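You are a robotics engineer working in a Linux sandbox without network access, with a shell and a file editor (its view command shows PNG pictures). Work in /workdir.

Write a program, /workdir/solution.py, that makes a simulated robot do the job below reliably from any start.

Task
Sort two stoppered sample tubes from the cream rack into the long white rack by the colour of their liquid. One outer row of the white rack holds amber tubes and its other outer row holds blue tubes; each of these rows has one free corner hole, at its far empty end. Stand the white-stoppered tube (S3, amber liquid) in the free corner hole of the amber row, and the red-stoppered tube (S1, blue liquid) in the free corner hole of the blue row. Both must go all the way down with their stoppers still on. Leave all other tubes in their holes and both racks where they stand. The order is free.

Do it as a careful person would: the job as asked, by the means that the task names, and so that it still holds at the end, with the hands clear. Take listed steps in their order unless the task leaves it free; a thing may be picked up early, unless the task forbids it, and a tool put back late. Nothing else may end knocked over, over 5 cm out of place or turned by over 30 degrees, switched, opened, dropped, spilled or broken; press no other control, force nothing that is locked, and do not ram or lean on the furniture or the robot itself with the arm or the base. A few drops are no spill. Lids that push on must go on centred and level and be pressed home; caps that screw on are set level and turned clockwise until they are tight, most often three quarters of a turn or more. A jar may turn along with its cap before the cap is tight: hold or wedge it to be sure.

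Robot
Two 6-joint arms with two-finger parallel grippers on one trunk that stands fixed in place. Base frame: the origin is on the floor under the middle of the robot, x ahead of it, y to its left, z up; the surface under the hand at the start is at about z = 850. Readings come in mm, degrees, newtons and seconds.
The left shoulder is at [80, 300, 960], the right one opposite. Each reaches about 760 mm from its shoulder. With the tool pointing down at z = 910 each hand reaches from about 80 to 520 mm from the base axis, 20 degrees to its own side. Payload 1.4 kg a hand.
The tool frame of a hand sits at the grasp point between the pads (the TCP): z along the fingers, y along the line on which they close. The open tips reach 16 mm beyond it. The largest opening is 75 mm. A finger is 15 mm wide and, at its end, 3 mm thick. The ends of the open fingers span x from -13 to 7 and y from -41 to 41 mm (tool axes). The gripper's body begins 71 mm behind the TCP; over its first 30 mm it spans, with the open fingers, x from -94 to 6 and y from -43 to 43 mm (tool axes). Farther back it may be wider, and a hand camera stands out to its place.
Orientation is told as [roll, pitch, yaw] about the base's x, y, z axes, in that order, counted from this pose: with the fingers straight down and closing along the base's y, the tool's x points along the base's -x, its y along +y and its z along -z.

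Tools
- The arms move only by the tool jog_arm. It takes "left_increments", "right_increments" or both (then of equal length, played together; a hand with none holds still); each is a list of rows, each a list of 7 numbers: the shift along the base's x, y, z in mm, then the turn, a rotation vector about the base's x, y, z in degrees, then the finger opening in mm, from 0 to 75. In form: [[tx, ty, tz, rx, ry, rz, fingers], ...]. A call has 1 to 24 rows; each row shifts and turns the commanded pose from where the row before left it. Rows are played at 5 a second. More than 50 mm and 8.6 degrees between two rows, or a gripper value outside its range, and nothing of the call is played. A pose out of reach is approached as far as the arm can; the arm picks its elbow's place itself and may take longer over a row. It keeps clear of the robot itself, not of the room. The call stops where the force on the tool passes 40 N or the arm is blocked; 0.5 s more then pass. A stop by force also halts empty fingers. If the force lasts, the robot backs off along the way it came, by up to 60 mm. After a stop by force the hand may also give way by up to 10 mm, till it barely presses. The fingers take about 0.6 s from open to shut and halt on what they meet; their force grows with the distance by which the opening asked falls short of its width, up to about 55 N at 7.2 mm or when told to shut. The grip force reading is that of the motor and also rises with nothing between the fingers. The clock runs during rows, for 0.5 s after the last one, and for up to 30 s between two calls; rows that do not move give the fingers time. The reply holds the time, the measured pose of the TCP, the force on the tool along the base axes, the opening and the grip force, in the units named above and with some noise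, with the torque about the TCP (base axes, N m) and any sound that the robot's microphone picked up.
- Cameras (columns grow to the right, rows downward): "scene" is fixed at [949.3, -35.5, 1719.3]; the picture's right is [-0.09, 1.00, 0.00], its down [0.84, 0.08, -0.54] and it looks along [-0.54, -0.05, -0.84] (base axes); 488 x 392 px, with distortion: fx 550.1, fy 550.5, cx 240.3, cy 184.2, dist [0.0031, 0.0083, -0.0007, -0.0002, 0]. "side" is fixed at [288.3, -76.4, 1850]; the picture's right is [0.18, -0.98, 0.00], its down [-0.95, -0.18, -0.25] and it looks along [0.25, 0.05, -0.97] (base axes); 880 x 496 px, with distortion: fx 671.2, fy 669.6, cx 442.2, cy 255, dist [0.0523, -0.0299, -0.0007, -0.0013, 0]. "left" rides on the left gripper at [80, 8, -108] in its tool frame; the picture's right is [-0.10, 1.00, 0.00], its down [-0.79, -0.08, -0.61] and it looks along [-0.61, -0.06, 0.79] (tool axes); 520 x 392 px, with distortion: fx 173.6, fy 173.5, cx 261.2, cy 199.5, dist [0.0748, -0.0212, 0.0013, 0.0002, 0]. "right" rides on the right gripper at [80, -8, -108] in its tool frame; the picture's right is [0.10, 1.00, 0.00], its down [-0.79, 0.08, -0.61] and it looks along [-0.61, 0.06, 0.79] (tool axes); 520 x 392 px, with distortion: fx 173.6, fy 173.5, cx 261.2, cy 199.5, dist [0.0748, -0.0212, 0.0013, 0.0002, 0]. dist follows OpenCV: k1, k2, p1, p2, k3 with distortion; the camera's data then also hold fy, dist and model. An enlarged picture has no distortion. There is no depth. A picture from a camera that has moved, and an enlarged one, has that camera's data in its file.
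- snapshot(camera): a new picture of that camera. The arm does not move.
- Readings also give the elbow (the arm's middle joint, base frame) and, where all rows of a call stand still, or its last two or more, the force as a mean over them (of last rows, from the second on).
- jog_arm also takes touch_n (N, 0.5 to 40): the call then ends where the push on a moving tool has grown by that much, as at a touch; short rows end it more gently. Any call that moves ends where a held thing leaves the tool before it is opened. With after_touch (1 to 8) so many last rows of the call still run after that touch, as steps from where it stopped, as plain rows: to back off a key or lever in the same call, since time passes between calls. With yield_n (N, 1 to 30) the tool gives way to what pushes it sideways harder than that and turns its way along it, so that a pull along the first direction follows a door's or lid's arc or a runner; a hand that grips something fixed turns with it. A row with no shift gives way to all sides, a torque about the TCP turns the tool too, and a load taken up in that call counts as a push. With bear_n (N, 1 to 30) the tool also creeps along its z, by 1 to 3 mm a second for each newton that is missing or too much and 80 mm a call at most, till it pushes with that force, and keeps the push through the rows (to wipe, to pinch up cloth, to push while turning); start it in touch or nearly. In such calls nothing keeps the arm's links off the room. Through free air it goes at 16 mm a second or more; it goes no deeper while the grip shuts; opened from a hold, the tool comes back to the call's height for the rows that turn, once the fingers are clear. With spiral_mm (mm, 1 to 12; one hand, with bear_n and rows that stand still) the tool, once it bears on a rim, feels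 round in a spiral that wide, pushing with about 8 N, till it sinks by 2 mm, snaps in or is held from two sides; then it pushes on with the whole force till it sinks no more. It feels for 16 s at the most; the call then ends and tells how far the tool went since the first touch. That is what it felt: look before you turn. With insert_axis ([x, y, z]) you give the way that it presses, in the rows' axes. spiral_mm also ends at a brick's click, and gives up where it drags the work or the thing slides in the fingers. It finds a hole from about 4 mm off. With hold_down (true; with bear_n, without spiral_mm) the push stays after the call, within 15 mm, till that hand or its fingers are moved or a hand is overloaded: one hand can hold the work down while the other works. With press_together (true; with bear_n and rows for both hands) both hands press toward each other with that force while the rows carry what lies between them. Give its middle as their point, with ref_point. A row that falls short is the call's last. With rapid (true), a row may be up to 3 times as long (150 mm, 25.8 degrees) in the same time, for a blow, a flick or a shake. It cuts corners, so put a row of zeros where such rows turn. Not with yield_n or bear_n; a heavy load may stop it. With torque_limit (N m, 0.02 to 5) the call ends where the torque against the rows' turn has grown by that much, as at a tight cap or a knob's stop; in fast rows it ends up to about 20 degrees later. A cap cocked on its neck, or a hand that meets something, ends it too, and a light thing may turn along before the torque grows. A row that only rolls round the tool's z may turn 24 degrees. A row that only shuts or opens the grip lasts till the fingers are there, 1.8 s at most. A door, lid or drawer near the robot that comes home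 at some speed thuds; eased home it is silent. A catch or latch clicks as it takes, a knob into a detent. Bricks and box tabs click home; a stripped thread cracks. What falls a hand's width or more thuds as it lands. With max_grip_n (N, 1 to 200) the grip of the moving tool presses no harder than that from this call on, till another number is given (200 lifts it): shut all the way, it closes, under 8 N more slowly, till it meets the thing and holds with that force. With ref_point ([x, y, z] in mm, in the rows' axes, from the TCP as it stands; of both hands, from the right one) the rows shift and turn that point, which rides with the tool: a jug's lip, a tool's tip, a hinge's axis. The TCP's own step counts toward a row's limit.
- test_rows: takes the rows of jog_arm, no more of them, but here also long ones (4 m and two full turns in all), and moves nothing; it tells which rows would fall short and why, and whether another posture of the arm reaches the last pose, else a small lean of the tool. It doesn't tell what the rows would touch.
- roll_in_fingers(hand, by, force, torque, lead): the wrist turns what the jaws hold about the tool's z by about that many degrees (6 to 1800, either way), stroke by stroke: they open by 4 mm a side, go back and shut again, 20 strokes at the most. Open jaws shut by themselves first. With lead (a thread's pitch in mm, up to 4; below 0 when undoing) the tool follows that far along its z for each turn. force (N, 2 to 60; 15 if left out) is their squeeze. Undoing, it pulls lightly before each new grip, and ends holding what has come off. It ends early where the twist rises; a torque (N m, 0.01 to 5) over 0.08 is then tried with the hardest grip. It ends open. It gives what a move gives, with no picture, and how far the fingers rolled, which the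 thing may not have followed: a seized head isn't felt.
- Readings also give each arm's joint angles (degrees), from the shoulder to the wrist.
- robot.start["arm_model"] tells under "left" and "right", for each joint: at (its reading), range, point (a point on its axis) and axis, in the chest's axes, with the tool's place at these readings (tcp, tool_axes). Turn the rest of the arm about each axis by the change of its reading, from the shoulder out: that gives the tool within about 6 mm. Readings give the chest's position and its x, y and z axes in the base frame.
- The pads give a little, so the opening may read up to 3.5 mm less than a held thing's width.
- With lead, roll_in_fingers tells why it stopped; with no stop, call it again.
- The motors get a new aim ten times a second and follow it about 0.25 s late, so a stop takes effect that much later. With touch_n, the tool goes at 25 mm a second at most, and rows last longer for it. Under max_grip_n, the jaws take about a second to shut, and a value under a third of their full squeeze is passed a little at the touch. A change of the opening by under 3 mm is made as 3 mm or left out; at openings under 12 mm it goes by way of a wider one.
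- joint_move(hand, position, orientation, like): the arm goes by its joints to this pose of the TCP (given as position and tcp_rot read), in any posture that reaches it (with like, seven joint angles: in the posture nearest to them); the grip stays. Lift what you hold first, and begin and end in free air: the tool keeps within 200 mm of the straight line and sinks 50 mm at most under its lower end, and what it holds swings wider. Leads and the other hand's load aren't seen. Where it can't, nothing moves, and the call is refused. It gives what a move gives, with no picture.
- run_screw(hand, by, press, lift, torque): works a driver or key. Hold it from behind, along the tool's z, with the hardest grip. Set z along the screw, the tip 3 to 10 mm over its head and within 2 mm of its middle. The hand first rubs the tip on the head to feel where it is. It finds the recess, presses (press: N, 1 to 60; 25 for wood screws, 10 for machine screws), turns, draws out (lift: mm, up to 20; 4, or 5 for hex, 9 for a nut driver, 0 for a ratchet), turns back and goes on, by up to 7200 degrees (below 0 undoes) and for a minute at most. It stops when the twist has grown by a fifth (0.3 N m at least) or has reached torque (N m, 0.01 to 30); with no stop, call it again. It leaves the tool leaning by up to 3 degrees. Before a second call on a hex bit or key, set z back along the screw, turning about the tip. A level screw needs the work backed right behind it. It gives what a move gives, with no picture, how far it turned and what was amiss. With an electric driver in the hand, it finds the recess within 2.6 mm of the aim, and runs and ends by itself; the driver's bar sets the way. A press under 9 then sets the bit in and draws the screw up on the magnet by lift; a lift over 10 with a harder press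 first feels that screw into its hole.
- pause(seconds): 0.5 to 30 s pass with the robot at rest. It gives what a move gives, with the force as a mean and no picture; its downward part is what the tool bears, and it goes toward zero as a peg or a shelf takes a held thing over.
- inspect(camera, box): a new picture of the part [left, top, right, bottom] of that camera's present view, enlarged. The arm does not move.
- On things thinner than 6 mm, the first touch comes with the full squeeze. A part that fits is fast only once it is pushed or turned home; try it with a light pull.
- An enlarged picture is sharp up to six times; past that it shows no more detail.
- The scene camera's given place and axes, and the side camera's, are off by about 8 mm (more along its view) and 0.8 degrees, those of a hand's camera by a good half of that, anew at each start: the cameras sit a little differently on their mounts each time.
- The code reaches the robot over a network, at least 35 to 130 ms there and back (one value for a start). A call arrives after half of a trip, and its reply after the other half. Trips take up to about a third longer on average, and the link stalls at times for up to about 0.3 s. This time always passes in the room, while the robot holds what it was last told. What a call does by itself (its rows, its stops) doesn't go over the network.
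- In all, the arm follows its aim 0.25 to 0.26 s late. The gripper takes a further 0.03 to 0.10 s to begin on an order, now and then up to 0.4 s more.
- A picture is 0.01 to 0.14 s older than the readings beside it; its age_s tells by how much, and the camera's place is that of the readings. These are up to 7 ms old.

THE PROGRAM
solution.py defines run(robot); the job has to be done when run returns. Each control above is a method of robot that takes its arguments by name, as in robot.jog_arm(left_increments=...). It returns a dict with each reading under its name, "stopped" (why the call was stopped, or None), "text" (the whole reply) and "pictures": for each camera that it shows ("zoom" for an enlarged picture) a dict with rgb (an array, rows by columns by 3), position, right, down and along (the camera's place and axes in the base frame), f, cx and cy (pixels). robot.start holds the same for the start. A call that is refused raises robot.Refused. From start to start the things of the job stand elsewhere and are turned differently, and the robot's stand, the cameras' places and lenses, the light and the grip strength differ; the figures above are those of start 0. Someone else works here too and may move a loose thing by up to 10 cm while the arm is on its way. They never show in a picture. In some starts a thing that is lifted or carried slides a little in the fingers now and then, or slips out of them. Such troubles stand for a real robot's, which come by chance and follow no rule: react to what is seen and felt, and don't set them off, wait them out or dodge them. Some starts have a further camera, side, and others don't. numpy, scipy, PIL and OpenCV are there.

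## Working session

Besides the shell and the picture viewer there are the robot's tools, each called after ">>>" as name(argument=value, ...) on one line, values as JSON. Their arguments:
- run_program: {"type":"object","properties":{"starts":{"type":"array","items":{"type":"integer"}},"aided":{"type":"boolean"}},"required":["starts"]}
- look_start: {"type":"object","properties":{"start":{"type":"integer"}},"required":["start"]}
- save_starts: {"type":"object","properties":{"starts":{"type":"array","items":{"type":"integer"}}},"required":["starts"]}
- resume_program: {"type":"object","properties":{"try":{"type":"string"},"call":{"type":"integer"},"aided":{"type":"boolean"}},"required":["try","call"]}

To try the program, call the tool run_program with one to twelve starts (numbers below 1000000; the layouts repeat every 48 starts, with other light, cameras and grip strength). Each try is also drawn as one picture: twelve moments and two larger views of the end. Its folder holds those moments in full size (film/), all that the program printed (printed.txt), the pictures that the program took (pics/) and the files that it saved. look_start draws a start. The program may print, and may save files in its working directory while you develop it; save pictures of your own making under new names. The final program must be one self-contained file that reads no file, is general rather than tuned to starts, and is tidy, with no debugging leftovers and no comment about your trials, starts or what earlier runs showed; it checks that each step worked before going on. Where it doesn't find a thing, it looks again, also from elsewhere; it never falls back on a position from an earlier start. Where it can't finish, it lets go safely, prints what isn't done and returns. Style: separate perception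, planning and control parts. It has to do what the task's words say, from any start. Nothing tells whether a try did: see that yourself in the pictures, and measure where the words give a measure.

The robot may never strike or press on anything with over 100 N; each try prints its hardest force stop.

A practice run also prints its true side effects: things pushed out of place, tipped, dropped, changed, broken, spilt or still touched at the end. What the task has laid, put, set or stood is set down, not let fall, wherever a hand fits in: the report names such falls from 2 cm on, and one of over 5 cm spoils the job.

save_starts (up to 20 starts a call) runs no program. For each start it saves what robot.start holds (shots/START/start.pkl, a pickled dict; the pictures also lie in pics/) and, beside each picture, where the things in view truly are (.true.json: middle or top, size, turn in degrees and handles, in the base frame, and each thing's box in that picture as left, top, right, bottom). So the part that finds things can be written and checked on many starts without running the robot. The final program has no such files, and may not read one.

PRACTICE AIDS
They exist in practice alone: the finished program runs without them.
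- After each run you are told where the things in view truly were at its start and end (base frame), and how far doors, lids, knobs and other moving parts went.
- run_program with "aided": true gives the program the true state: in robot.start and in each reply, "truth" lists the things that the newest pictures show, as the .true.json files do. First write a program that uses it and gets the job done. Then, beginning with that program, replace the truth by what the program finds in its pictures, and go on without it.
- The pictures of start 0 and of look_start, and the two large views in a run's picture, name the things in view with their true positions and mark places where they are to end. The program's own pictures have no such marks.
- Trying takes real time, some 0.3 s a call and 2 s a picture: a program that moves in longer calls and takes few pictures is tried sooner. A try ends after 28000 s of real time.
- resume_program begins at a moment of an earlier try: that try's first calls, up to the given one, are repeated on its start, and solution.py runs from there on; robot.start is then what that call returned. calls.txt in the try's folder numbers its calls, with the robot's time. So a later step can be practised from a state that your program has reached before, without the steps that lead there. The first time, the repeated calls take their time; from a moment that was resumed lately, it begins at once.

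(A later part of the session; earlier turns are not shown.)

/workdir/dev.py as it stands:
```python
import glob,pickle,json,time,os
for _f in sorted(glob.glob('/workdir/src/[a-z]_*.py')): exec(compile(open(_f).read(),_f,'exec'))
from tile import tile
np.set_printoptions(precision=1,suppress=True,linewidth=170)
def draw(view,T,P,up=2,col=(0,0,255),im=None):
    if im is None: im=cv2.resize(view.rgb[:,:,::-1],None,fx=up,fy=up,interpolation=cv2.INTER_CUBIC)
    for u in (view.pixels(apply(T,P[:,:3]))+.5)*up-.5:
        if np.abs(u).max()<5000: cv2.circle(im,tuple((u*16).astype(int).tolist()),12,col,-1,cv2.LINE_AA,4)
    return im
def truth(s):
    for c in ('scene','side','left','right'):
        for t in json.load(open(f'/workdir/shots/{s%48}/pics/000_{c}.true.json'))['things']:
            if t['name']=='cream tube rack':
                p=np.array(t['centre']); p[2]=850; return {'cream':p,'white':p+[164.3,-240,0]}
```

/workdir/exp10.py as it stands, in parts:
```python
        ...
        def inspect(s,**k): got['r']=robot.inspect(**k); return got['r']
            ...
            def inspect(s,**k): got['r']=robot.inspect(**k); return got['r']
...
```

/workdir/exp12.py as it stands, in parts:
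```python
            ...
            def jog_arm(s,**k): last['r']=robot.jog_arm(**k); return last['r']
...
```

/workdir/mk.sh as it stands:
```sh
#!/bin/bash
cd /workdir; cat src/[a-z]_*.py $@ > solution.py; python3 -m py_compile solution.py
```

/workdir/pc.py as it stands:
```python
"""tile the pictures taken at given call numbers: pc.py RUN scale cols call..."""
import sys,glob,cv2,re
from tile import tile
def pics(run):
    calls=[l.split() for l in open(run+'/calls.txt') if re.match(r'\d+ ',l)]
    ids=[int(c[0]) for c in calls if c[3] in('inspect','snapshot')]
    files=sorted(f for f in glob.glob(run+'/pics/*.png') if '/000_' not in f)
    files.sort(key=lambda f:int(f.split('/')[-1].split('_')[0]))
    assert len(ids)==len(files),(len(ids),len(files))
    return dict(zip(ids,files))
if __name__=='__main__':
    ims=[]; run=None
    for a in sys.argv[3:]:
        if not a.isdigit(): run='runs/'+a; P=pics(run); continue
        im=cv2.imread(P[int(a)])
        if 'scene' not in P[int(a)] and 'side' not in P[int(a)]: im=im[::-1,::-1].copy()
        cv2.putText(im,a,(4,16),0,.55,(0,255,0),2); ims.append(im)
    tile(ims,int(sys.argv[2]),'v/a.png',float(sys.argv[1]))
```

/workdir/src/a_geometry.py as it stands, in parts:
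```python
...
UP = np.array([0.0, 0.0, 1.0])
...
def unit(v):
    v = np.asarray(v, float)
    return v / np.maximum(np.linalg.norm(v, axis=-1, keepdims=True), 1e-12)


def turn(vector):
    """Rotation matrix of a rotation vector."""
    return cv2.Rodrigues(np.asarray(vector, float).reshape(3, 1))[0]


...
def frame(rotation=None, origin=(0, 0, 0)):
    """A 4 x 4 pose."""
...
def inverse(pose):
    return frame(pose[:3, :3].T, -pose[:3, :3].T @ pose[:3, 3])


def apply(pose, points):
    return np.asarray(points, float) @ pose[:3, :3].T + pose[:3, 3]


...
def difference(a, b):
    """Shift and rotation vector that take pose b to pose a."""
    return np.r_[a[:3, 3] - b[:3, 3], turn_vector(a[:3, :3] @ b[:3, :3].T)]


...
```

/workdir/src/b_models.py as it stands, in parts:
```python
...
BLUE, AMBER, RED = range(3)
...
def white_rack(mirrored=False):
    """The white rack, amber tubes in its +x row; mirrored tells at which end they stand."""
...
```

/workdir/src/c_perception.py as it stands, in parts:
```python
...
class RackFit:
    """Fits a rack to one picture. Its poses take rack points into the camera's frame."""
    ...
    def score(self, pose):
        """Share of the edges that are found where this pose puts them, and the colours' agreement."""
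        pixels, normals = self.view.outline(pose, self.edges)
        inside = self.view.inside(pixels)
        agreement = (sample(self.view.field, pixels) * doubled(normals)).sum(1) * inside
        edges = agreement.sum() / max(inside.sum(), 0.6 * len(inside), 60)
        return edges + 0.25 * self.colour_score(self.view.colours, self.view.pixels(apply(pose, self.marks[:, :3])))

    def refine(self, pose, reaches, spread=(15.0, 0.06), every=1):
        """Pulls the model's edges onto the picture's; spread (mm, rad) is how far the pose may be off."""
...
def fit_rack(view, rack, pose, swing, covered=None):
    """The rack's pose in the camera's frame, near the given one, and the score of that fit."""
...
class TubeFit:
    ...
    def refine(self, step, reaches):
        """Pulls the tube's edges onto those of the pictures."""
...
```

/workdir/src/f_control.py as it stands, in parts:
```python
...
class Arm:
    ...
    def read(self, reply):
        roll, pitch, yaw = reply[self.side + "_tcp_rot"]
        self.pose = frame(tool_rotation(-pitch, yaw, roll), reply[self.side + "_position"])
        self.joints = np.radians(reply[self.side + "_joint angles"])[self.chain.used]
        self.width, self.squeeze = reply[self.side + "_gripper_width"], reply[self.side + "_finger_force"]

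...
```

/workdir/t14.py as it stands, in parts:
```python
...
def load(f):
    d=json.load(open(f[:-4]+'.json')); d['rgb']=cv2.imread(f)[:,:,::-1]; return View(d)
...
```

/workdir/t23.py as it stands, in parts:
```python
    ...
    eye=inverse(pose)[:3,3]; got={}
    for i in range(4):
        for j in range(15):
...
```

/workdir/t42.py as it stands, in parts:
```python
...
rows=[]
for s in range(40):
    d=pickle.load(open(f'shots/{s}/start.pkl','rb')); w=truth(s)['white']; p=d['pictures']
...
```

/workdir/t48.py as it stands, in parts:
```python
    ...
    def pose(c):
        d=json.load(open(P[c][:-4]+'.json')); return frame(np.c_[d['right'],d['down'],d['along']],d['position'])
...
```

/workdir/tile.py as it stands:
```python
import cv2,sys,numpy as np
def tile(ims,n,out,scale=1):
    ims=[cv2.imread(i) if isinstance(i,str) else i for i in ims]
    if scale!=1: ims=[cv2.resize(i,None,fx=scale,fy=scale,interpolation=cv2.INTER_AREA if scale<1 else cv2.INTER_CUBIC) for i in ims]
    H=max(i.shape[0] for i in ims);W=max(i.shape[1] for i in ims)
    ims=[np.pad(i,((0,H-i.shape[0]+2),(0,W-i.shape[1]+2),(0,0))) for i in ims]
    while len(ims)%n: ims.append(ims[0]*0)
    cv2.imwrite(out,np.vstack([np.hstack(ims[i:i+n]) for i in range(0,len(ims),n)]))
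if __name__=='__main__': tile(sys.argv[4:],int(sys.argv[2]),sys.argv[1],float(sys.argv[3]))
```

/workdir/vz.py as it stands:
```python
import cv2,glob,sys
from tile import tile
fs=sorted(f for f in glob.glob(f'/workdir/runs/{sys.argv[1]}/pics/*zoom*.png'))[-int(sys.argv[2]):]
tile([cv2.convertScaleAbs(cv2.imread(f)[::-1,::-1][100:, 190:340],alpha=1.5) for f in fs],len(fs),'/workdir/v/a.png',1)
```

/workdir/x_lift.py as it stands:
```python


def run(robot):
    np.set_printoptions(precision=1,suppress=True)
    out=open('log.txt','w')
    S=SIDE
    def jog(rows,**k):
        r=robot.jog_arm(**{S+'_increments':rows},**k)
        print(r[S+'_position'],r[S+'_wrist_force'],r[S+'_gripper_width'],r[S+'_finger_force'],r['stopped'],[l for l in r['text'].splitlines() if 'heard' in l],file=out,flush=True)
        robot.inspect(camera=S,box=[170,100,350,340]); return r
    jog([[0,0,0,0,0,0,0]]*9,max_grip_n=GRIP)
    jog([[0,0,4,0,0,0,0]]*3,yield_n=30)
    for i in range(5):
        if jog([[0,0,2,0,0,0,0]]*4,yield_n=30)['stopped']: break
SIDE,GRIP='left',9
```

View /workdir/v/a.png

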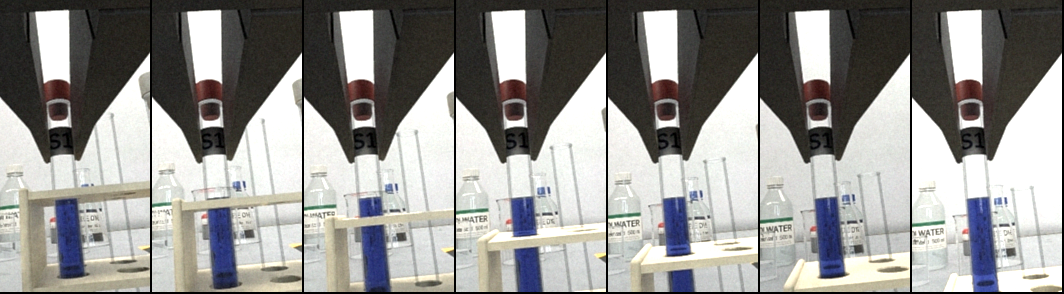

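```bash
cd /workdir && python3 - <<'E'
s=open('x_lift.py').read()
s=s.replace("    jog([[0,0,0,0,0,0,0]]*9,max_grip_n=GRIP)\n    jog([[0,0,4,0,0,0,0]]*3,yield_n=30)\n","""    jog([[0,0,4.5,0,0,0,30]]*4,yield_n=30)
    for _ in range(4):
        if 3<jog([[0,0,0,0,0,0,0]]*9,max_grip_n=GRIP)[S+'_finger_force']<10: break
        jog([[0,0,0,0,0,0,30]]*2)
""").replace("[[0,0,2,0,0,0,0]]*4","[[0,0,2.5,0,0,0,0]]*5").replace("range(5)","range(4)").replace("'left',9","'left',1.5")
open('x_lift.py','w').write(s)
E
./mk.sh x_lift.py
```

```text
(no output)
```

>>> resume_program(try="041_start6", call=44)

```text
start 6: the program ran to its end; ended at 75 s after 8 calls; force stops 0; side effects: sample/cap tipped; sample/cap was pushed out of place; sample/cap came off; picture: runs/044_start6/film.png
truly, at the start (base frame, mm): sample tube middle [437.0, 277.0, 905.0], turned -90.0 degrees; white rack back row hole 15 top [647.0, -83.0, 887.0], turned -90.0 degrees; sample tube middle [437.0, 329.0, 905.0], turned -90.0 degrees; white rack front row hole 1 top [581.0, 129.0, 887.0], turned -90.0 degrees; cream tube rack middle [450.0, 263.0, 881.0], turned -90.0 degrees; tube stopper middle [437.0, 277.0, 957.0], turned -90.0 degrees; tube stopper middle [437.0, 329.0, 957.0], turned -90.0 degrees; glass test tube middle [462.0, 302.0, 905.0], turned -90.0 degrees; glass test tube middle [462.0, 251.0, 905.0], turned -90.0 degrees; blank tube middle [437.0, 199.0, 905.0], turned -90.0 degrees; glass test tube middle [583.0, -83.0, 937.0], turned -90.0 degrees; glass test tube middle [583.0, -68.0, 937.0], turned -90.0 degrees; glass test tube middle [583.0, -53.0, 937.0], turned -90.0 degrees; glass test tube middle [583.0, -38.0, 937.0], turned -90.0 degrees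; glass test tube middle [582.0, -22.0, 937.0], turned -90.0 degrees; glass test tube middle [582.0, -7.0, 937.0], turned -90.0 degrees
truly, at the end (base frame, mm): sample tube middle [441.0, 278.0, 905.0], turned -92.0 degrees; white rack back row hole 15 top [647.0, -83.0, 887.0], turned -90.0 degrees; sample tube middle [440.0, 329.0, 905.0], turned -52.0 degrees; white rack front row hole 1 top [581.0, 129.0, 887.0], turned -90.0 degrees; tube stopper middle [442.0, 279.0, 957.0], turned -92.0 degrees; tube stopper middle [466.0, 328.0, 915.0], turned -67.0 degrees; glass test tube middle [468.0, 303.0, 905.0], turned -91.0 degrees; glass test tube middle [466.0, 252.0, 905.0], turned -92.0 degrees; cream tube rack middle [453.0, 264.0, 881.0], turned -92.0 degrees; blank tube middle [437.0, 199.0, 905.0], turned -92.0 degrees; vortex mixer speed dial middle [578.0, 548.0, 883.0], turned to 0.0 degrees (shut 0.0, open 140.0); glass test tube middle [647.0, 130.0, 937.0], turned -90.0 degrees; glass test tube middle [647.0, 115.0, 937.0], turned -90.0 degrees; glass test tube middle [647.0, 100.0, 937.0], turned -90.0 degrees; vortex mixer mode dial middle [578.0, 603.0, 883.0], turned to 50.0 degrees (shut 0.0, open 100.0); glass test tube middle [647.0, 84.0, 937.0], turned -90.0 degrees
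truly, parts that move: vortex mixer speed dial turns from 0 (shut) to 140 (open) degrees: 0 at the start, 0 to 0 on the way, 0 at the end; vortex mixer mode dial turns from 0 (shut) to 100 (open) degrees: 50 at the start, 50 to 50 on the way, 50 at the end
```

```bash
cd /workdir && cat runs/044_start6/log.txt; python3 vz.py 044_start6 4; tail -9 runs/044_start6/calls.txt
```

```text
[421.5, 328.2, 951.5] [0.9, 1.1, -2.1] 30.2 0.0 None []
[421.6, 328.0, 952.8] [-0.2, 0.5, 0.0] 12.0 4.1 None []
[421.3, 327.7, 963.1] [0.1, -0.1, -3.4] 12.0 4.4 None []
[420.9, 327.8, 976.3] [0.1, 0.5, 0.4] 0.0 5.6 stopped in row 5 (left hand): the held thing left the tool; the commanded pose is now the measured one ['heard: pop']
44 65.5 s inspect
45 67.0 s jog_arm
46 67.1 s inspect
47 70.8 s jog_arm
48 70.9 s inspect
49 72.5 s jog_arm
50 72.6 s inspect
51 74.8 s jog_arm
52 74.9 s inspect
```

View /workdir/v/a.png

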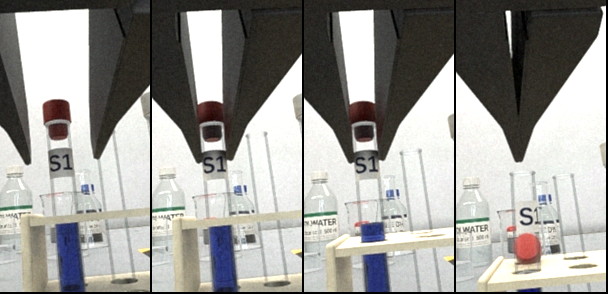

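```bash
cd /workdir && cat > x_lift.py <<'E'


def run(robot):
    np.set_printoptions(precision=1,suppress=True)
    out=open('log.txt','w')
    S='left'
    def jog(rows,pic=False,**k):
        r=robot.jog_arm(**{S+'_increments':rows},**k)
        print(f"{r['time_s']:.0f}s z{r[S+'_position'][2]-941.5:.0f} w{r[S+'_gripper_width']} F{r[S+'_finger_force']}",r['stopped'] or '',*[l for l in r['text'].splitlines() if 'heard' in l],file=out,flush=True,end='| ')
        if pic: robot.inspect(camera=S,box=[170,100,350,340])
        return r
    jog([[0,0,0,0,0,0,0]]*9,max_grip_n=1.5)
    for g in (3,5,8): jog([[0,0,0,0,0,0,0]]*4,max_grip_n=g,pic=g==8)
    jog([[0.8,0,4,0,0,0,0]]*3,yield_n=30)
    for i in range(5):
        if jog([[0,0,2,0,0,0,0]]*4,i%2==0,yield_n=30)['stopped']: return
    for i in range(30):
        if jog([[0,0,2*(-1)**(i//3+1),0,0,0,0]]*4,i%10==9,yield_n=30)['stopped']: return
E
./mk.sh x_lift.py
```

```text
(no output)
```

>>> resume_program(try="041_start6", call=44)

```text
start 6: the program ran to its end; ended at 84 s after 15 calls; force stops 0; side effects: none; picture: runs/045_start6/film.png
truly, at the start (base frame, mm): sample tube middle [437.0, 277.0, 905.0], turned -90.0 degrees; white rack back row hole 15 top [647.0, -83.0, 887.0], turned -90.0 degrees; sample tube middle [437.0, 329.0, 905.0], turned -90.0 degrees; white rack front row hole 1 top [581.0, 129.0, 887.0], turned -90.0 degrees; cream tube rack middle [450.0, 263.0, 881.0], turned -90.0 degrees; tube stopper middle [437.0, 277.0, 957.0], turned -90.0 degrees; tube stopper middle [437.0, 329.0, 957.0], turned -90.0 degrees; glass test tube middle [462.0, 302.0, 905.0], turned -90.0 degrees; glass test tube middle [462.0, 251.0, 905.0], turned -90.0 degrees; blank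 tube middle [437.0, 199.0, 905.0], turned -90.0 degrees; glass test tube middle [583.0, -83.0, 937.0], turned -90.0 degrees; glass test tube middle [583.0, -68.0, 937.0], turned -90.0 degrees; glass test tube middle [583.0, -53.0, 937.0], turned -90.0 degrees; glass test tube middle [583.0, -38.0, 937.0], turned -90.0 degrees; glass test tube middle [582.0, -22.0, 937.0], turned -90.0 degrees; glass test tube middle [582.0, -7.0, 937.0], turned -90.0 degrees
truly, at the end (base frame, mm): sample tube middle [436.0, 277.0, 905.0], turned -90.0 degrees; white rack back row hole 15 top [647.0, -83.0, 887.0], turned -90.0 degrees; sample tube middle [439.0, 329.0, 924.0], turned -85.0 degrees; white rack front row hole 1 top [581.0, 129.0, 887.0], turned -90.0 degrees; tube stopper middle [449.0, 329.0, 975.0], turned -85.0 degrees; tube stopper middle [435.0, 278.0, 957.0], turned -90.0 degrees; glass test tube middle [461.0, 303.0, 905.0], turned -90.0 degrees; glass test tube middle [461.0, 251.0, 905.0], turned -90.0 degrees; cream tube rack middle [449.0, 264.0, 881.0], turned -90.0 degrees; blank tube middle [438.0, 199.0, 905.0], turned -90.0 degrees; vortex mixer speed dial middle [578.0, 548.0, 883.0], turned to 0.0 degrees (shut 0.0, open 140.0); glass test tube middle [647.0, 130.0, 937.0], turned -90.0 degrees; glass test tube middle [647.0, 115.0, 937.0], turned -90.0 degrees; glass test tube middle [647.0, 100.0, 937.0], turned -90.0 degrees; vortex mixer mode dial middle [578.0, 603.0, 883.0], turned to 50.0 degrees (shut 0.0, open 100.0); glass test tube middle [647.0, 84.0, 937.0], turned -90.0 degrees
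truly, parts that move: vortex mixer speed dial turns from 0 (shut) to 140 (open) degrees: 0 at the start, 0 to 0 on the way, 0 at the end; vortex mixer mode dial turns from 0 (shut) to 100 (open) degrees: 50 at the start, 50 to 50 on the way, 50 at the end
```

```bash
cd /workdir && cat runs/045_start6/log.txt; python3 vz.py 045_start6 4
```

```text
69s z-0 w12.0 F4.9 | 71s z-0 w12.0 F5.1 | 72s z-0 w12.0 F5.1 | 73s z-0 w12.0 F4.8 | 75s z4 w12.0 F5.3 | 76s z11 w12.0 F4.2 | 78s z19 w11.7 F5.4 | 80s z27 w11.7 F5.7 | 81s z35 w11.7 F5.3 | 83s z43 w11.4 F3.3 | 84s z44 w0.0 F17.2 stopped in row 2 (left hand): the held thing left the tool; the commanded pose is now the measured one| 
```

View /workdir/v/a.png

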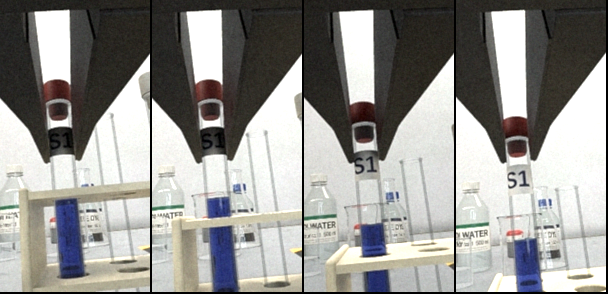

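```bash
cd /workdir && python3 - <<'E'
s=open('x_lift.py').read()
s=s.replace("""    jog([[0,0,0,0,0,0,0]]*9,max_grip_n=1.5)
    for g in (3,5,8): jog([[0,0,0,0,0,0,0]]*4,max_grip_n=g,pic=g==8)
""","""    jog([[0,0,0,0,0,0,0]]*9,True,max_grip_n=5)
""").replace("i%2==0,yield","i==4,yield").replace("range(30)","range(40)")
open('x_lift.py','w').write(s)
E
./mk.sh x_lift.py
```

```text
(no output)
```

>>> resume_program(try="041_start6", call=44)

```text
start 6: the program ran to its end; ended at 135 s after 53 calls; force stops 0; side effects: sample is still touched; sample/cap is still touched; picture: runs/046_start6/film.png
truly, at the start (base frame, mm): sample tube middle [437.0, 277.0, 905.0], turned -90.0 degrees; white rack back row hole 15 top [647.0, -83.0, 887.0], turned -90.0 degrees; sample tube middle [437.0, 329.0, 905.0], turned -90.0 degrees; white rack front row hole 1 top [581.0, 129.0, 887.0], turned -90.0 degrees; cream tube rack middle [450.0, 263.0, 881.0], turned -90.0 degrees; tube stopper middle [437.0, 277.0, 957.0], turned -90.0 degrees; tube stopper middle [437.0, 329.0, 957.0], turned -90.0 degrees; glass test tube middle [462.0, 302.0, 905.0], turned -90.0 degrees; glass test tube middle [462.0, 251.0, 905.0], turned -90.0 degrees; blank tube middle [437.0, 199.0, 905.0], turned -90.0 degrees; glass test tube middle [583.0, -83.0, 937.0], turned -90.0 degrees; glass test tube middle [583.0, -68.0, 937.0], turned -90.0 degrees; glass test tube middle [583.0, -53.0, 937.0], turned -90.0 degrees; glass test tube middle [583.0, -38.0, 937.0], turned -90.0 degrees; glass test tube middle [582.0, -22.0, 937.0], turned -90.0 degrees; glass test tube middle [582.0, -7.0, 937.0], turned -90.0 degrees
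truly, at the end (base frame, mm): sample tube middle [436.0, 278.0, 905.0], turned -90.0 degrees; white rack back row hole 15 top [647.0, -83.0, 887.0], turned -90.0 degrees; sample tube middle [437.0, 328.0, 922.0], turned -105.0 degrees; white rack front row hole 1 top [581.0, 129.0, 887.0], turned -90.0 degrees; tube stopper middle [438.0, 328.0, 974.0], turned -105.0 degrees; tube stopper middle [435.0, 279.0, 957.0], turned -90.0 degrees; glass test tube middle [463.0, 304.0, 905.0], turned -91.0 degrees; glass test tube middle [462.0, 252.0, 905.0], turned -90.0 degrees; cream tube rack middle [450.0, 264.0, 881.0], turned -90.0 degrees; blank tube middle [438.0, 200.0, 905.0], turned -90.0 degrees; vortex mixer speed dial middle [578.0, 548.0, 883.0], turned to 0.0 degrees (shut 0.0, open 140.0); glass test tube middle [647.0, 130.0, 937.0], turned -90.0 degrees; glass test tube middle [647.0, 115.0, 937.0], turned -90.0 degrees; glass test tube middle [647.0, 100.0, 937.0], turned -90.0 degrees; vortex mixer mode dial middle [578.0, 603.0, 883.0], turned to 50.0 degrees (shut 0.0, open 100.0); glass test tube middle [647.0, 84.0, 937.0], turned -90.0 degrees
truly, parts that move: vortex mixer speed dial turns from 0 (shut) to 140 (open) degrees: 0 at the start, 0 to 0 on the way, 0 at the end; vortex mixer mode dial turns from 0 (shut) to 100 (open) degrees: 50 at the start, 50 to 50 on the way, 50 at the end
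```

```bash
cd /workdir && cat runs/046_start6/log.txt; python3 vz.py 046_start6 6
```

```text
69s z-0 w12.0 F4.9 | 70s z4 w12.0 F5.5 | 72s z11 w11.4 F5.6 | 74s z18 w11.4 F5.6 | 75s z27 w11.4 F5.6 | 77s z34 w11.4 F4.9 | 78s z43 w11.4 F5.6 | 80s z43 w11.4 F5.4 | 81s z36 w11.4 F5.8 | 82s z28 w11.4 F6.0 | 84s z28 w11.4 F5.5 | 85s z35 w11.4 F5.9 | 87s z43 w11.4 F5.6 | 88s z43 w11.4 F5.8 | 90s z36 w11.4 F5.7 | 91s z27 w11.4 F5.6 | 92s z27 w11.4 F5.6 | 94s z35 w11.4 F6.3 | 95s z43 w11.4 F5.6 | 97s z43 w11.4 F5.7 | 98s z36 w11.4 F6.0 | 100s z28 w11.4 F5.5 | 101s z28 w11.4 F5.9 | 102s z35 w11.4 F5.9 | 104s z43 w11.4 F5.5 | 105s z43 w11.4 F5.7 | 107s z36 w11.4 F5.3 | 108s z28 w11.4 F5.4 | 110s z27 w11.4 F5.9 | 111s z35 w11.4 F5.6 | 112s z43 w11.4 F5.9 | 114s z44 w11.4 F5.5 | 115s z36 w11.4 F5.7 | 117s z27 w11.4 F6.2 | 118s z27 w11.4 F5.8 | 120s z35 w11.4 F5.7 | 121s z42 w11.4 F6.0 | 123s z43 w11.4 F5.8 | 124s z36 w11.4 F5.9 | 125s z28 w11.4 F6.2 | 127s z27 w11.4 F5.4 | 128s z35 w11.4 F5.5 | 130s z43 w11.4 F5.7 | 131s z44 w11.4 F6.0 | 132s z35 w11.4 F5.9 | 134s z28 w11.4 F5.7 | 135s z27 w11.4 F6.1 | 
```

View /workdir/v/a.png

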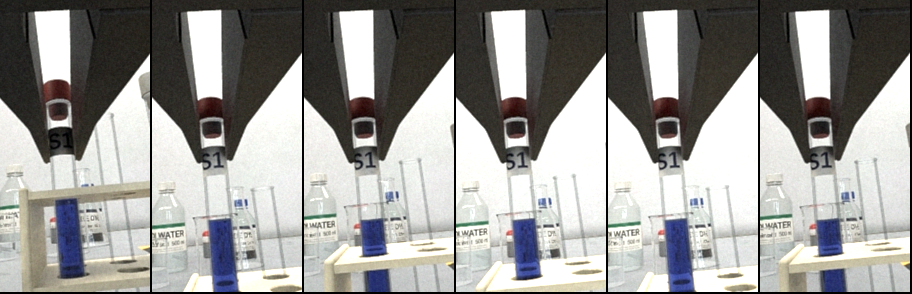

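```bash
cd /workdir && python3 - <<'E'
import re,glob,itertools
for f in sorted(glob.glob('runs/04[01]*/log.txt'))+sorted(glob.glob('runs/03[79]*/log.txt')):
    s=open(f).read()
    for part in s.split('>> pick')[1:]:
        g=re.findall(r'GRIP (\S+) (\S+)',part)
        if '<< pick' not in part: continue
        body=part.split('<< pick')[1].split('<< place')[0]
        side=re.search(r'\] ([lr]) ',part).group(1)
        ws=[float(w) for w in re.findall(rf'\] {side} .* w (\S+) ',body)]
        runs=[(k,len(list(v))) for k,v in itertools.groupby(ws) if k<13]
        sl=re.search(r'>> place\n.*moved tip \[([^\]]*)\]',body)
        print(f[5:-8],side,' '.join('/'.join(x) for x in g),'->',' '.join(f'{k}x{n}' for k,n in runs[:5]),'slide',sl and sl.group(1).split()[-1])
E
```

```text
040_start1 l 11.9/6.0 -> 11.9x24 slide 0.3
040_start1 r 11.9/5.3 -> 11.9x70 11.7x33 slide 0.4
040_start3 l 11.5/18.6 12.0/5.8 -> 12.0x40 slide -0.
040_start3 r 12.0/5.3 -> 12.0x44 11.8x16 11.5x3 slide 0.4
040_start8 l 11.7/5.8 -> 11.7x26 11.4x17 slide 0.3
040_start8 r 11.4/18.5 11.9/5.8 -> 11.9x81 11.7x5 slide -0.1
040_start9 l 11.7/2.7 11.4/5.3 -> 11.4x84 slide 0.4
041_start0 l 11.6/3.4 -> 11.6x40 slide 0.6
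041_start0 r 11.9/5.4 -> 11.9x7 slide 0.3
041_start1 l 11.9/5.0 -> 11.9x40 11.7x1 slide 0.4
041_start1 r 11.9/4.9 -> 11.9x38 slide 0.3
041_start2 l 11.9/6.1 -> 11.9x6 11.8x1 11.7x1 11.8x4 11.7x19 slide 0.2
041_start2 r 12.0/5.5 -> 12.0x6 11.8x20 11.7x8 slide -0.2
041_start3 l 12.0/5.2 -> 12.0x26 slide 0.3
041_start3 r 12.0/5.3 -> 12.0x37 11.8x11 11.5x5 slide 0.3
041_start4 l 11.8/3.9 -> 11.8x27 slide 0.1
041_start4 r 11.8/5.7 -> 11.8x28 12.2x1 11.8x3 12.2x31 11.8x64 slide 0.3
041_start6 l 12.2/1.8 12.0/5.1 -> 12.0x2 slide None
041_start6 r 11.4/19.3 11.7/6.2 -> 11.7x6 11.4x10 11.7x11 11.4x5 11.7x5 slide -11.4
041_start8 l 11.2/18.6 11.7/3.2 -> 11.7x36 slide 0.5
041_start8 r 11.9/5.1 -> 11.9x30 slide 0.4
041_start9 l 11.2/17.5 11.7/2.9 11.4/4.9 -> 11.4x40 slide 0.4
041_start9 r 12.0/5.8 -> 12.0x38 slide 0.6
037_start1 l  -> 11.4x16 11.7x61 slide 0.3
037_start3 l  -> 11.5x17 11.8x15 12.0x20 11.8x10 11.5x16 slide 0.2
037_start8 l  -> 11.2x40 slide 0.4
037_start8 r  -> 11.2x43 slide 0.4
037_start9 l  -> 11.2x73 slide 0.4
```

```bash
cd /workdir && cat > x_lift.py <<'E'


def run(robot):
    out=open('log.txt','w')
    S='left'
    def jog(rows,pic=False,end='| ',**k):
        r=robot.jog_arm(**{S+'_increments':rows},**k)
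        print(f"w{r[S+'_gripper_width']} F{r[S+'_finger_force']}",r['stopped'] or '',*[l for l in r['text'].splitlines() if 'heard' in l],file=out,flush=True,end=end)
        if pic: robot.inspect(camera=S,box=[170,100,350,340])
        return r
    def shut(n,**k): return jog([[0,0,0,0,0,0,0]]*n,**k)
    def release(o=30): robot.jog_arm(left_increments=[[0,0,0,0,0,0,o]]*2)
    for g in (3,6,7,7.9,8.5,10,12):
        print('\nlimit',g,file=out,end=': ')
        for o in (30,27,24,33):
            shut(9,max_grip_n=g); release(o)
    for ups in ((9,10,12,14,17,20),(12,),(15,)):
        print('\nraise',ups,file=out,end=': ')
        shut(9,max_grip_n=1.5)
        for g in ups: shut(5,max_grip_n=g)
        release()
    print('\nwait',file=out,end=': ')
    shut(9,max_grip_n=9)
    for i in range(6): shut(15)
    release()
    print('\nwait7',file=out,end=': ')
    shut(9,max_grip_n=7.9)
    for i in range(3): shut(15)
    print('\nlift',file=out,end=': ')
    jog([[0.8,0,4,0,0,0,0]]*3,yield_n=30)
    for i in range(5):
        if jog([[0,0,2,0,0,0,0]]*4,i%2==0,yield_n=30)['stopped']: return
    for i in range(18):
        if jog([[0,0,2*(-1)**(i//3+1),0,0,0,0]]*4,i%6==5,yield_n=30)['stopped']: return
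E
./mk.sh x_lift.py
```

```text
(no output)
```

>>> resume_program(try="041_start6", call=44)

```text
start 6: the program ran to its end; ended at 303 s after 112 calls; force stops 0; side effects: sample is still touched; picture: runs/047_start6/film.png
truly, at the start (base frame, mm): sample tube middle [437.0, 277.0, 905.0], turned -90.0 degrees; white rack back row hole 15 top [647.0, -83.0, 887.0], turned -90.0 degrees; sample tube middle [437.0, 329.0, 905.0], turned -90.0 degrees; white rack front row hole 1 top [581.0, 129.0, 887.0], turned -90.0 degrees; cream tube rack middle [450.0, 263.0, 881.0], turned -90.0 degrees; tube stopper middle [437.0, 277.0, 957.0], turned -90.0 degrees; tube stopper middle [437.0, 329.0, 957.0], turned -90.0 degrees; glass test tube middle [462.0, 302.0, 905.0], turned -90.0 degrees; glass test tube middle [462.0, 251.0, 905.0], turned -90.0 degrees; blank tube middle [437.0, 199.0, 905.0], turned -90.0 degrees; glass test tube middle [583.0, -83.0, 937.0], turned -90.0 degrees; glass test tube middle [583.0, -68.0, 937.0], turned -90.0 degrees; glass test tube middle [583.0, -53.0, 937.0], turned -90.0 degrees; glass test tube middle [583.0, -38.0, 937.0], turned -90.0 degrees; glass test tube middle [582.0, -22.0, 937.0], turned -90.0 degrees; glass test tube middle [582.0, -7.0, 937.0], turned -90.0 degrees
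truly, at the end (base frame, mm): sample tube middle [435.0, 278.0, 905.0], turned -90.0 degrees; white rack back row hole 15 top [647.0, -83.0, 887.0], turned -90.0 degrees; sample tube middle [438.0, 328.0, 950.0], turned -96.0 degrees; white rack front row hole 1 top [581.0, 129.0, 887.0], turned -90.0 degrees; tube stopper middle [441.0, 328.0, 1002.0], turned -96.0 degrees; tube stopper middle [434.0, 278.0, 957.0], turned -90.0 degrees; glass test tube middle [461.0, 304.0, 905.0], turned -90.0 degrees; glass test tube middle [462.0, 252.0, 905.0], turned -90.0 degrees; cream tube rack middle [449.0, 264.0, 881.0], turned -90.0 degrees; blank tube middle [438.0, 200.0, 905.0], turned -90.0 degrees; vortex mixer speed dial middle [578.0, 548.0, 883.0], turned to 0.0 degrees (shut 0.0, open 140.0); glass test tube middle [647.0, 130.0, 937.0], turned -90.0 degrees; glass test tube middle [647.0, 115.0, 937.0], turned -90.0 degrees; glass test tube middle [647.0, 100.0, 937.0], turned -90.0 degrees; vortex mixer mode dial middle [578.0, 603.0, 883.0], turned to 50.0 degrees (shut 0.0, open 100.0); glass test tube middle [647.0, 84.0, 937.0], turned -90.0 degrees
truly, parts that move: vortex mixer speed dial turns from 0 (shut) to 140 (open) degrees: 0 at the start, 0 to 0 on the way, 0 at the end; vortex mixer mode dial turns from 0 (shut) to 100 (open) degrees: 50 at the start, 50 to 50 on the way, 50 at the end
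```

```bash
cd /workdir && cat runs/047_start6/log.txt
```

```text
limit 3: w12.0 F4.9 | w12.0 F5.4 | w11.4 F19.7 | w12.0 F3.6 | 
limit 6: w11.7 F8.0 | w11.7 F6.7 | w11.7 F6.1 | w11.7 F5.9 | 
limit 7: w11.7 F5.7 | w11.7 F6.4 | w11.7 F6.2 | w11.7 F6.0 | 
limit 7.9: w11.7 F5.7 | w11.7 F7.6 | w11.7 F6.6 | w11.7 F5.5 | 
limit 8.5: w11.7 F5.4 | w11.7 F5.7 | w11.7 F6.2 | w11.7 F5.2 | 
limit 10: w11.2 F19.4 | w11.2 F21.1 | w11.2 F19.9 | w11.4 F12.3 | 
limit 12: w11.4 F13.6 | w11.2 F20.4 | w11.2 F21.7 | w11.2 F20.0 | 
raise (9, 10, 12, 14, 17, 20): w11.7 F5.7 | w11.7 F5.9 | w11.7 F5.9 | w11.4 F10.0 | w11.4 F10.9 | w11.2 F16.7 | w11.2 F16.1 | 
raise (12,): w12.0 F4.0 | w11.2 F20.1 | 
raise (15,): w11.7 F3.4 | w11.2 F20.5 | 
wait: w11.2 F21.0 | w11.2 F20.4 | w11.2 F20.7 | w11.2 F20.3 | w11.2 F20.9 | w11.2 F20.7 | w11.2 F20.9 | 
wait7: w11.7 F8.1 | w11.7 F8.8 | w11.7 F7.9 | w11.7 F7.9 | 
lift: w11.7 F8.0 | w11.7 F8.1 | w11.7 F7.8 | w11.7 F7.8 | w11.7 F7.8 | w11.7 F7.7 | w11.7 F8.1 | w11.7 F7.7 | w11.7 F8.0 | w11.7 F7.6 | w11.7 F7.3 | w11.7 F7.9 | w11.7 F8.0 | w11.7 F7.9 | w11.4 F7.6 | w11.4 F8.0 | w11.4 F7.9 | w11.4 F7.8 | w11.4 F7.7 | w11.4 F7.3 | w11.4 F7.5 | w11.4 F7.9 | w11.4 F8.4 | w11.4 F7.3 | 
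```

```bash
cd /workdir && grep -E "r white .*place \[" runs/041_start3/log.txt | tail -2 | sed -e 's/ lead.*spare/ sp/' | cut -c1-170; cat > t49.py <<'E'
from t14 import *
import re
white=white_rack(); white.tubes[white.goals[BLUE]]=148
def seq(run,side,first,last):
    P=pics('runs/'+run); L=open(f'runs/{run}/log.txt').read()
    calls=[int(c) for c in re.findall(rf'\[(\d+)\] {side} (?:white )?\[',L) if first<=int(c)<=last]
    m=[m for m in re.finditer(rf'\[(\d+)\] {side} white .*place \[(.*?)\] tilt \[(.*?)\]',L) if int(m.group(1))<=first][-1]
    place,tilt=[np.array(m.group(i).split(),float) for i in (2,3)]
    return [(c,load(P[c])) for c in calls],place,tilt
H=np.r_[white.goals[AMBER],120]
for run,first,last in (('041_start3',185,296),('041_start9',260,372)):
    S,place,tilt=seq(run,'r',first,last)
    c,v=S[0]; cam=frame(turn(np.radians(tilt))@v.pose[:3,:3],v.pose[:3,3])
    p0,sc=fit_rack(v,white,inverse(cam)@frame(None,place),0.15); print(run,c,sc)
    res={}
    for name,spread,graze in (('old',None,0),('g',(15,.06),.12),('t',(.4,.002),0),('gt',(.4,.002),.12),('gtt',(.2,.001),.12)):
        W=S[0][1].pose@p0; out=[]
        for c,v in S[1:]:
            e=inverse(v.pose)@W
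            if spread is None: p,sc=fit_rack(v,white,e,0)
            else:
                def cov(pts,eye): return white.is_rim&(np.abs(unit(eye-pts)[:,2])<graze)
                f=RackFit(v,white,e,cov); p=f.refine(e,(3,2,2,1.2,1,.8,.6),spread); sc=f.score(p)
            Wn=v.pose@p; d=apply(Wn,H)-apply(W,H); los=unit((apply(W,H)-v.pose[:3,3])*(1,1,0))
            out.append((d@los,d@np.cross(UP,los),d[2],np.degrees(np.linalg.norm(difference(Wn,W)[3:])),sc)); W=Wn
        o=np.array(out)[3:]; print(name,'rms depth,lat,z,deg',np.round(np.sqrt((o[:,:4]**2).mean(0)),2).tolist(),'max',np.abs(o[:,:3]).max(0),'score',round(o[:,4].mean(),2),round(o[:,4].min(),2))
E
python3 t49.py
```

```text
[59] r white [0.58, 0.89] grip pt [-206.2 -231.6 304.1] pitch 51.5 sp 40 place [700.1 -38.6 874.6] tilt [-2.1 6.4 0.]
[177] r white [0.37, 0.74] tip [-72.9 -416.4 105.2] lean [34.7 4.] sp 38 place [704.6 -43.3 867.5] tilt [0.1 6.5 0.]
041_start3 186 0.8157126669866431
old rms depth,lat,z,deg [1.31, 0.52, 1.51, 1.22] max [3.2 1.  3. ] score 0.3 0.1
g rms depth,lat,z,deg [1.66, 0.68, 1.12, 1.03] max [4.6 1.6 3.7] score 0.25 0.09
t rms depth,lat,z,deg [0.05, 0.07, 0.14, 0.01] max [0.1 0.1 0.3] score 0.02 -0.05
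gt rms depth,lat,z,deg [0.04, 0.06, 0.13, 0.01] max [0.1 0.1 0.3] score 0.03 -0.03
gtt rms depth,lat,z,deg [0.01, 0.01, 0.04, 0.0] max [0.  0.  0.1] score 0.02 -0.03
041_start9 261 0.8118169544712305
old rms depth,lat,z,deg [1.06, 0.45, 1.29, 0.42] max [4.1 1.2 5.7] score 0.81 0.26
g rms depth,lat,z,deg [0.67, 0.42, 0.81, 0.24] max [2.  0.9 3. ] score 0.85 0.26
t rms depth,lat,z,deg [0.19, 0.27, 0.36, 0.03] max [0.4 0.7 0.8] score 0.79 0.23
gt rms depth,lat,z,deg [0.19, 0.27, 0.36, 0.02] max [0.5 0.7 0.8] score 0.84 0.23
gtt rms depth,lat,z,deg [0.04, 0.07, 0.1, 0.01] max [0.1 0.1 0.3] score 0.68 0.15
```

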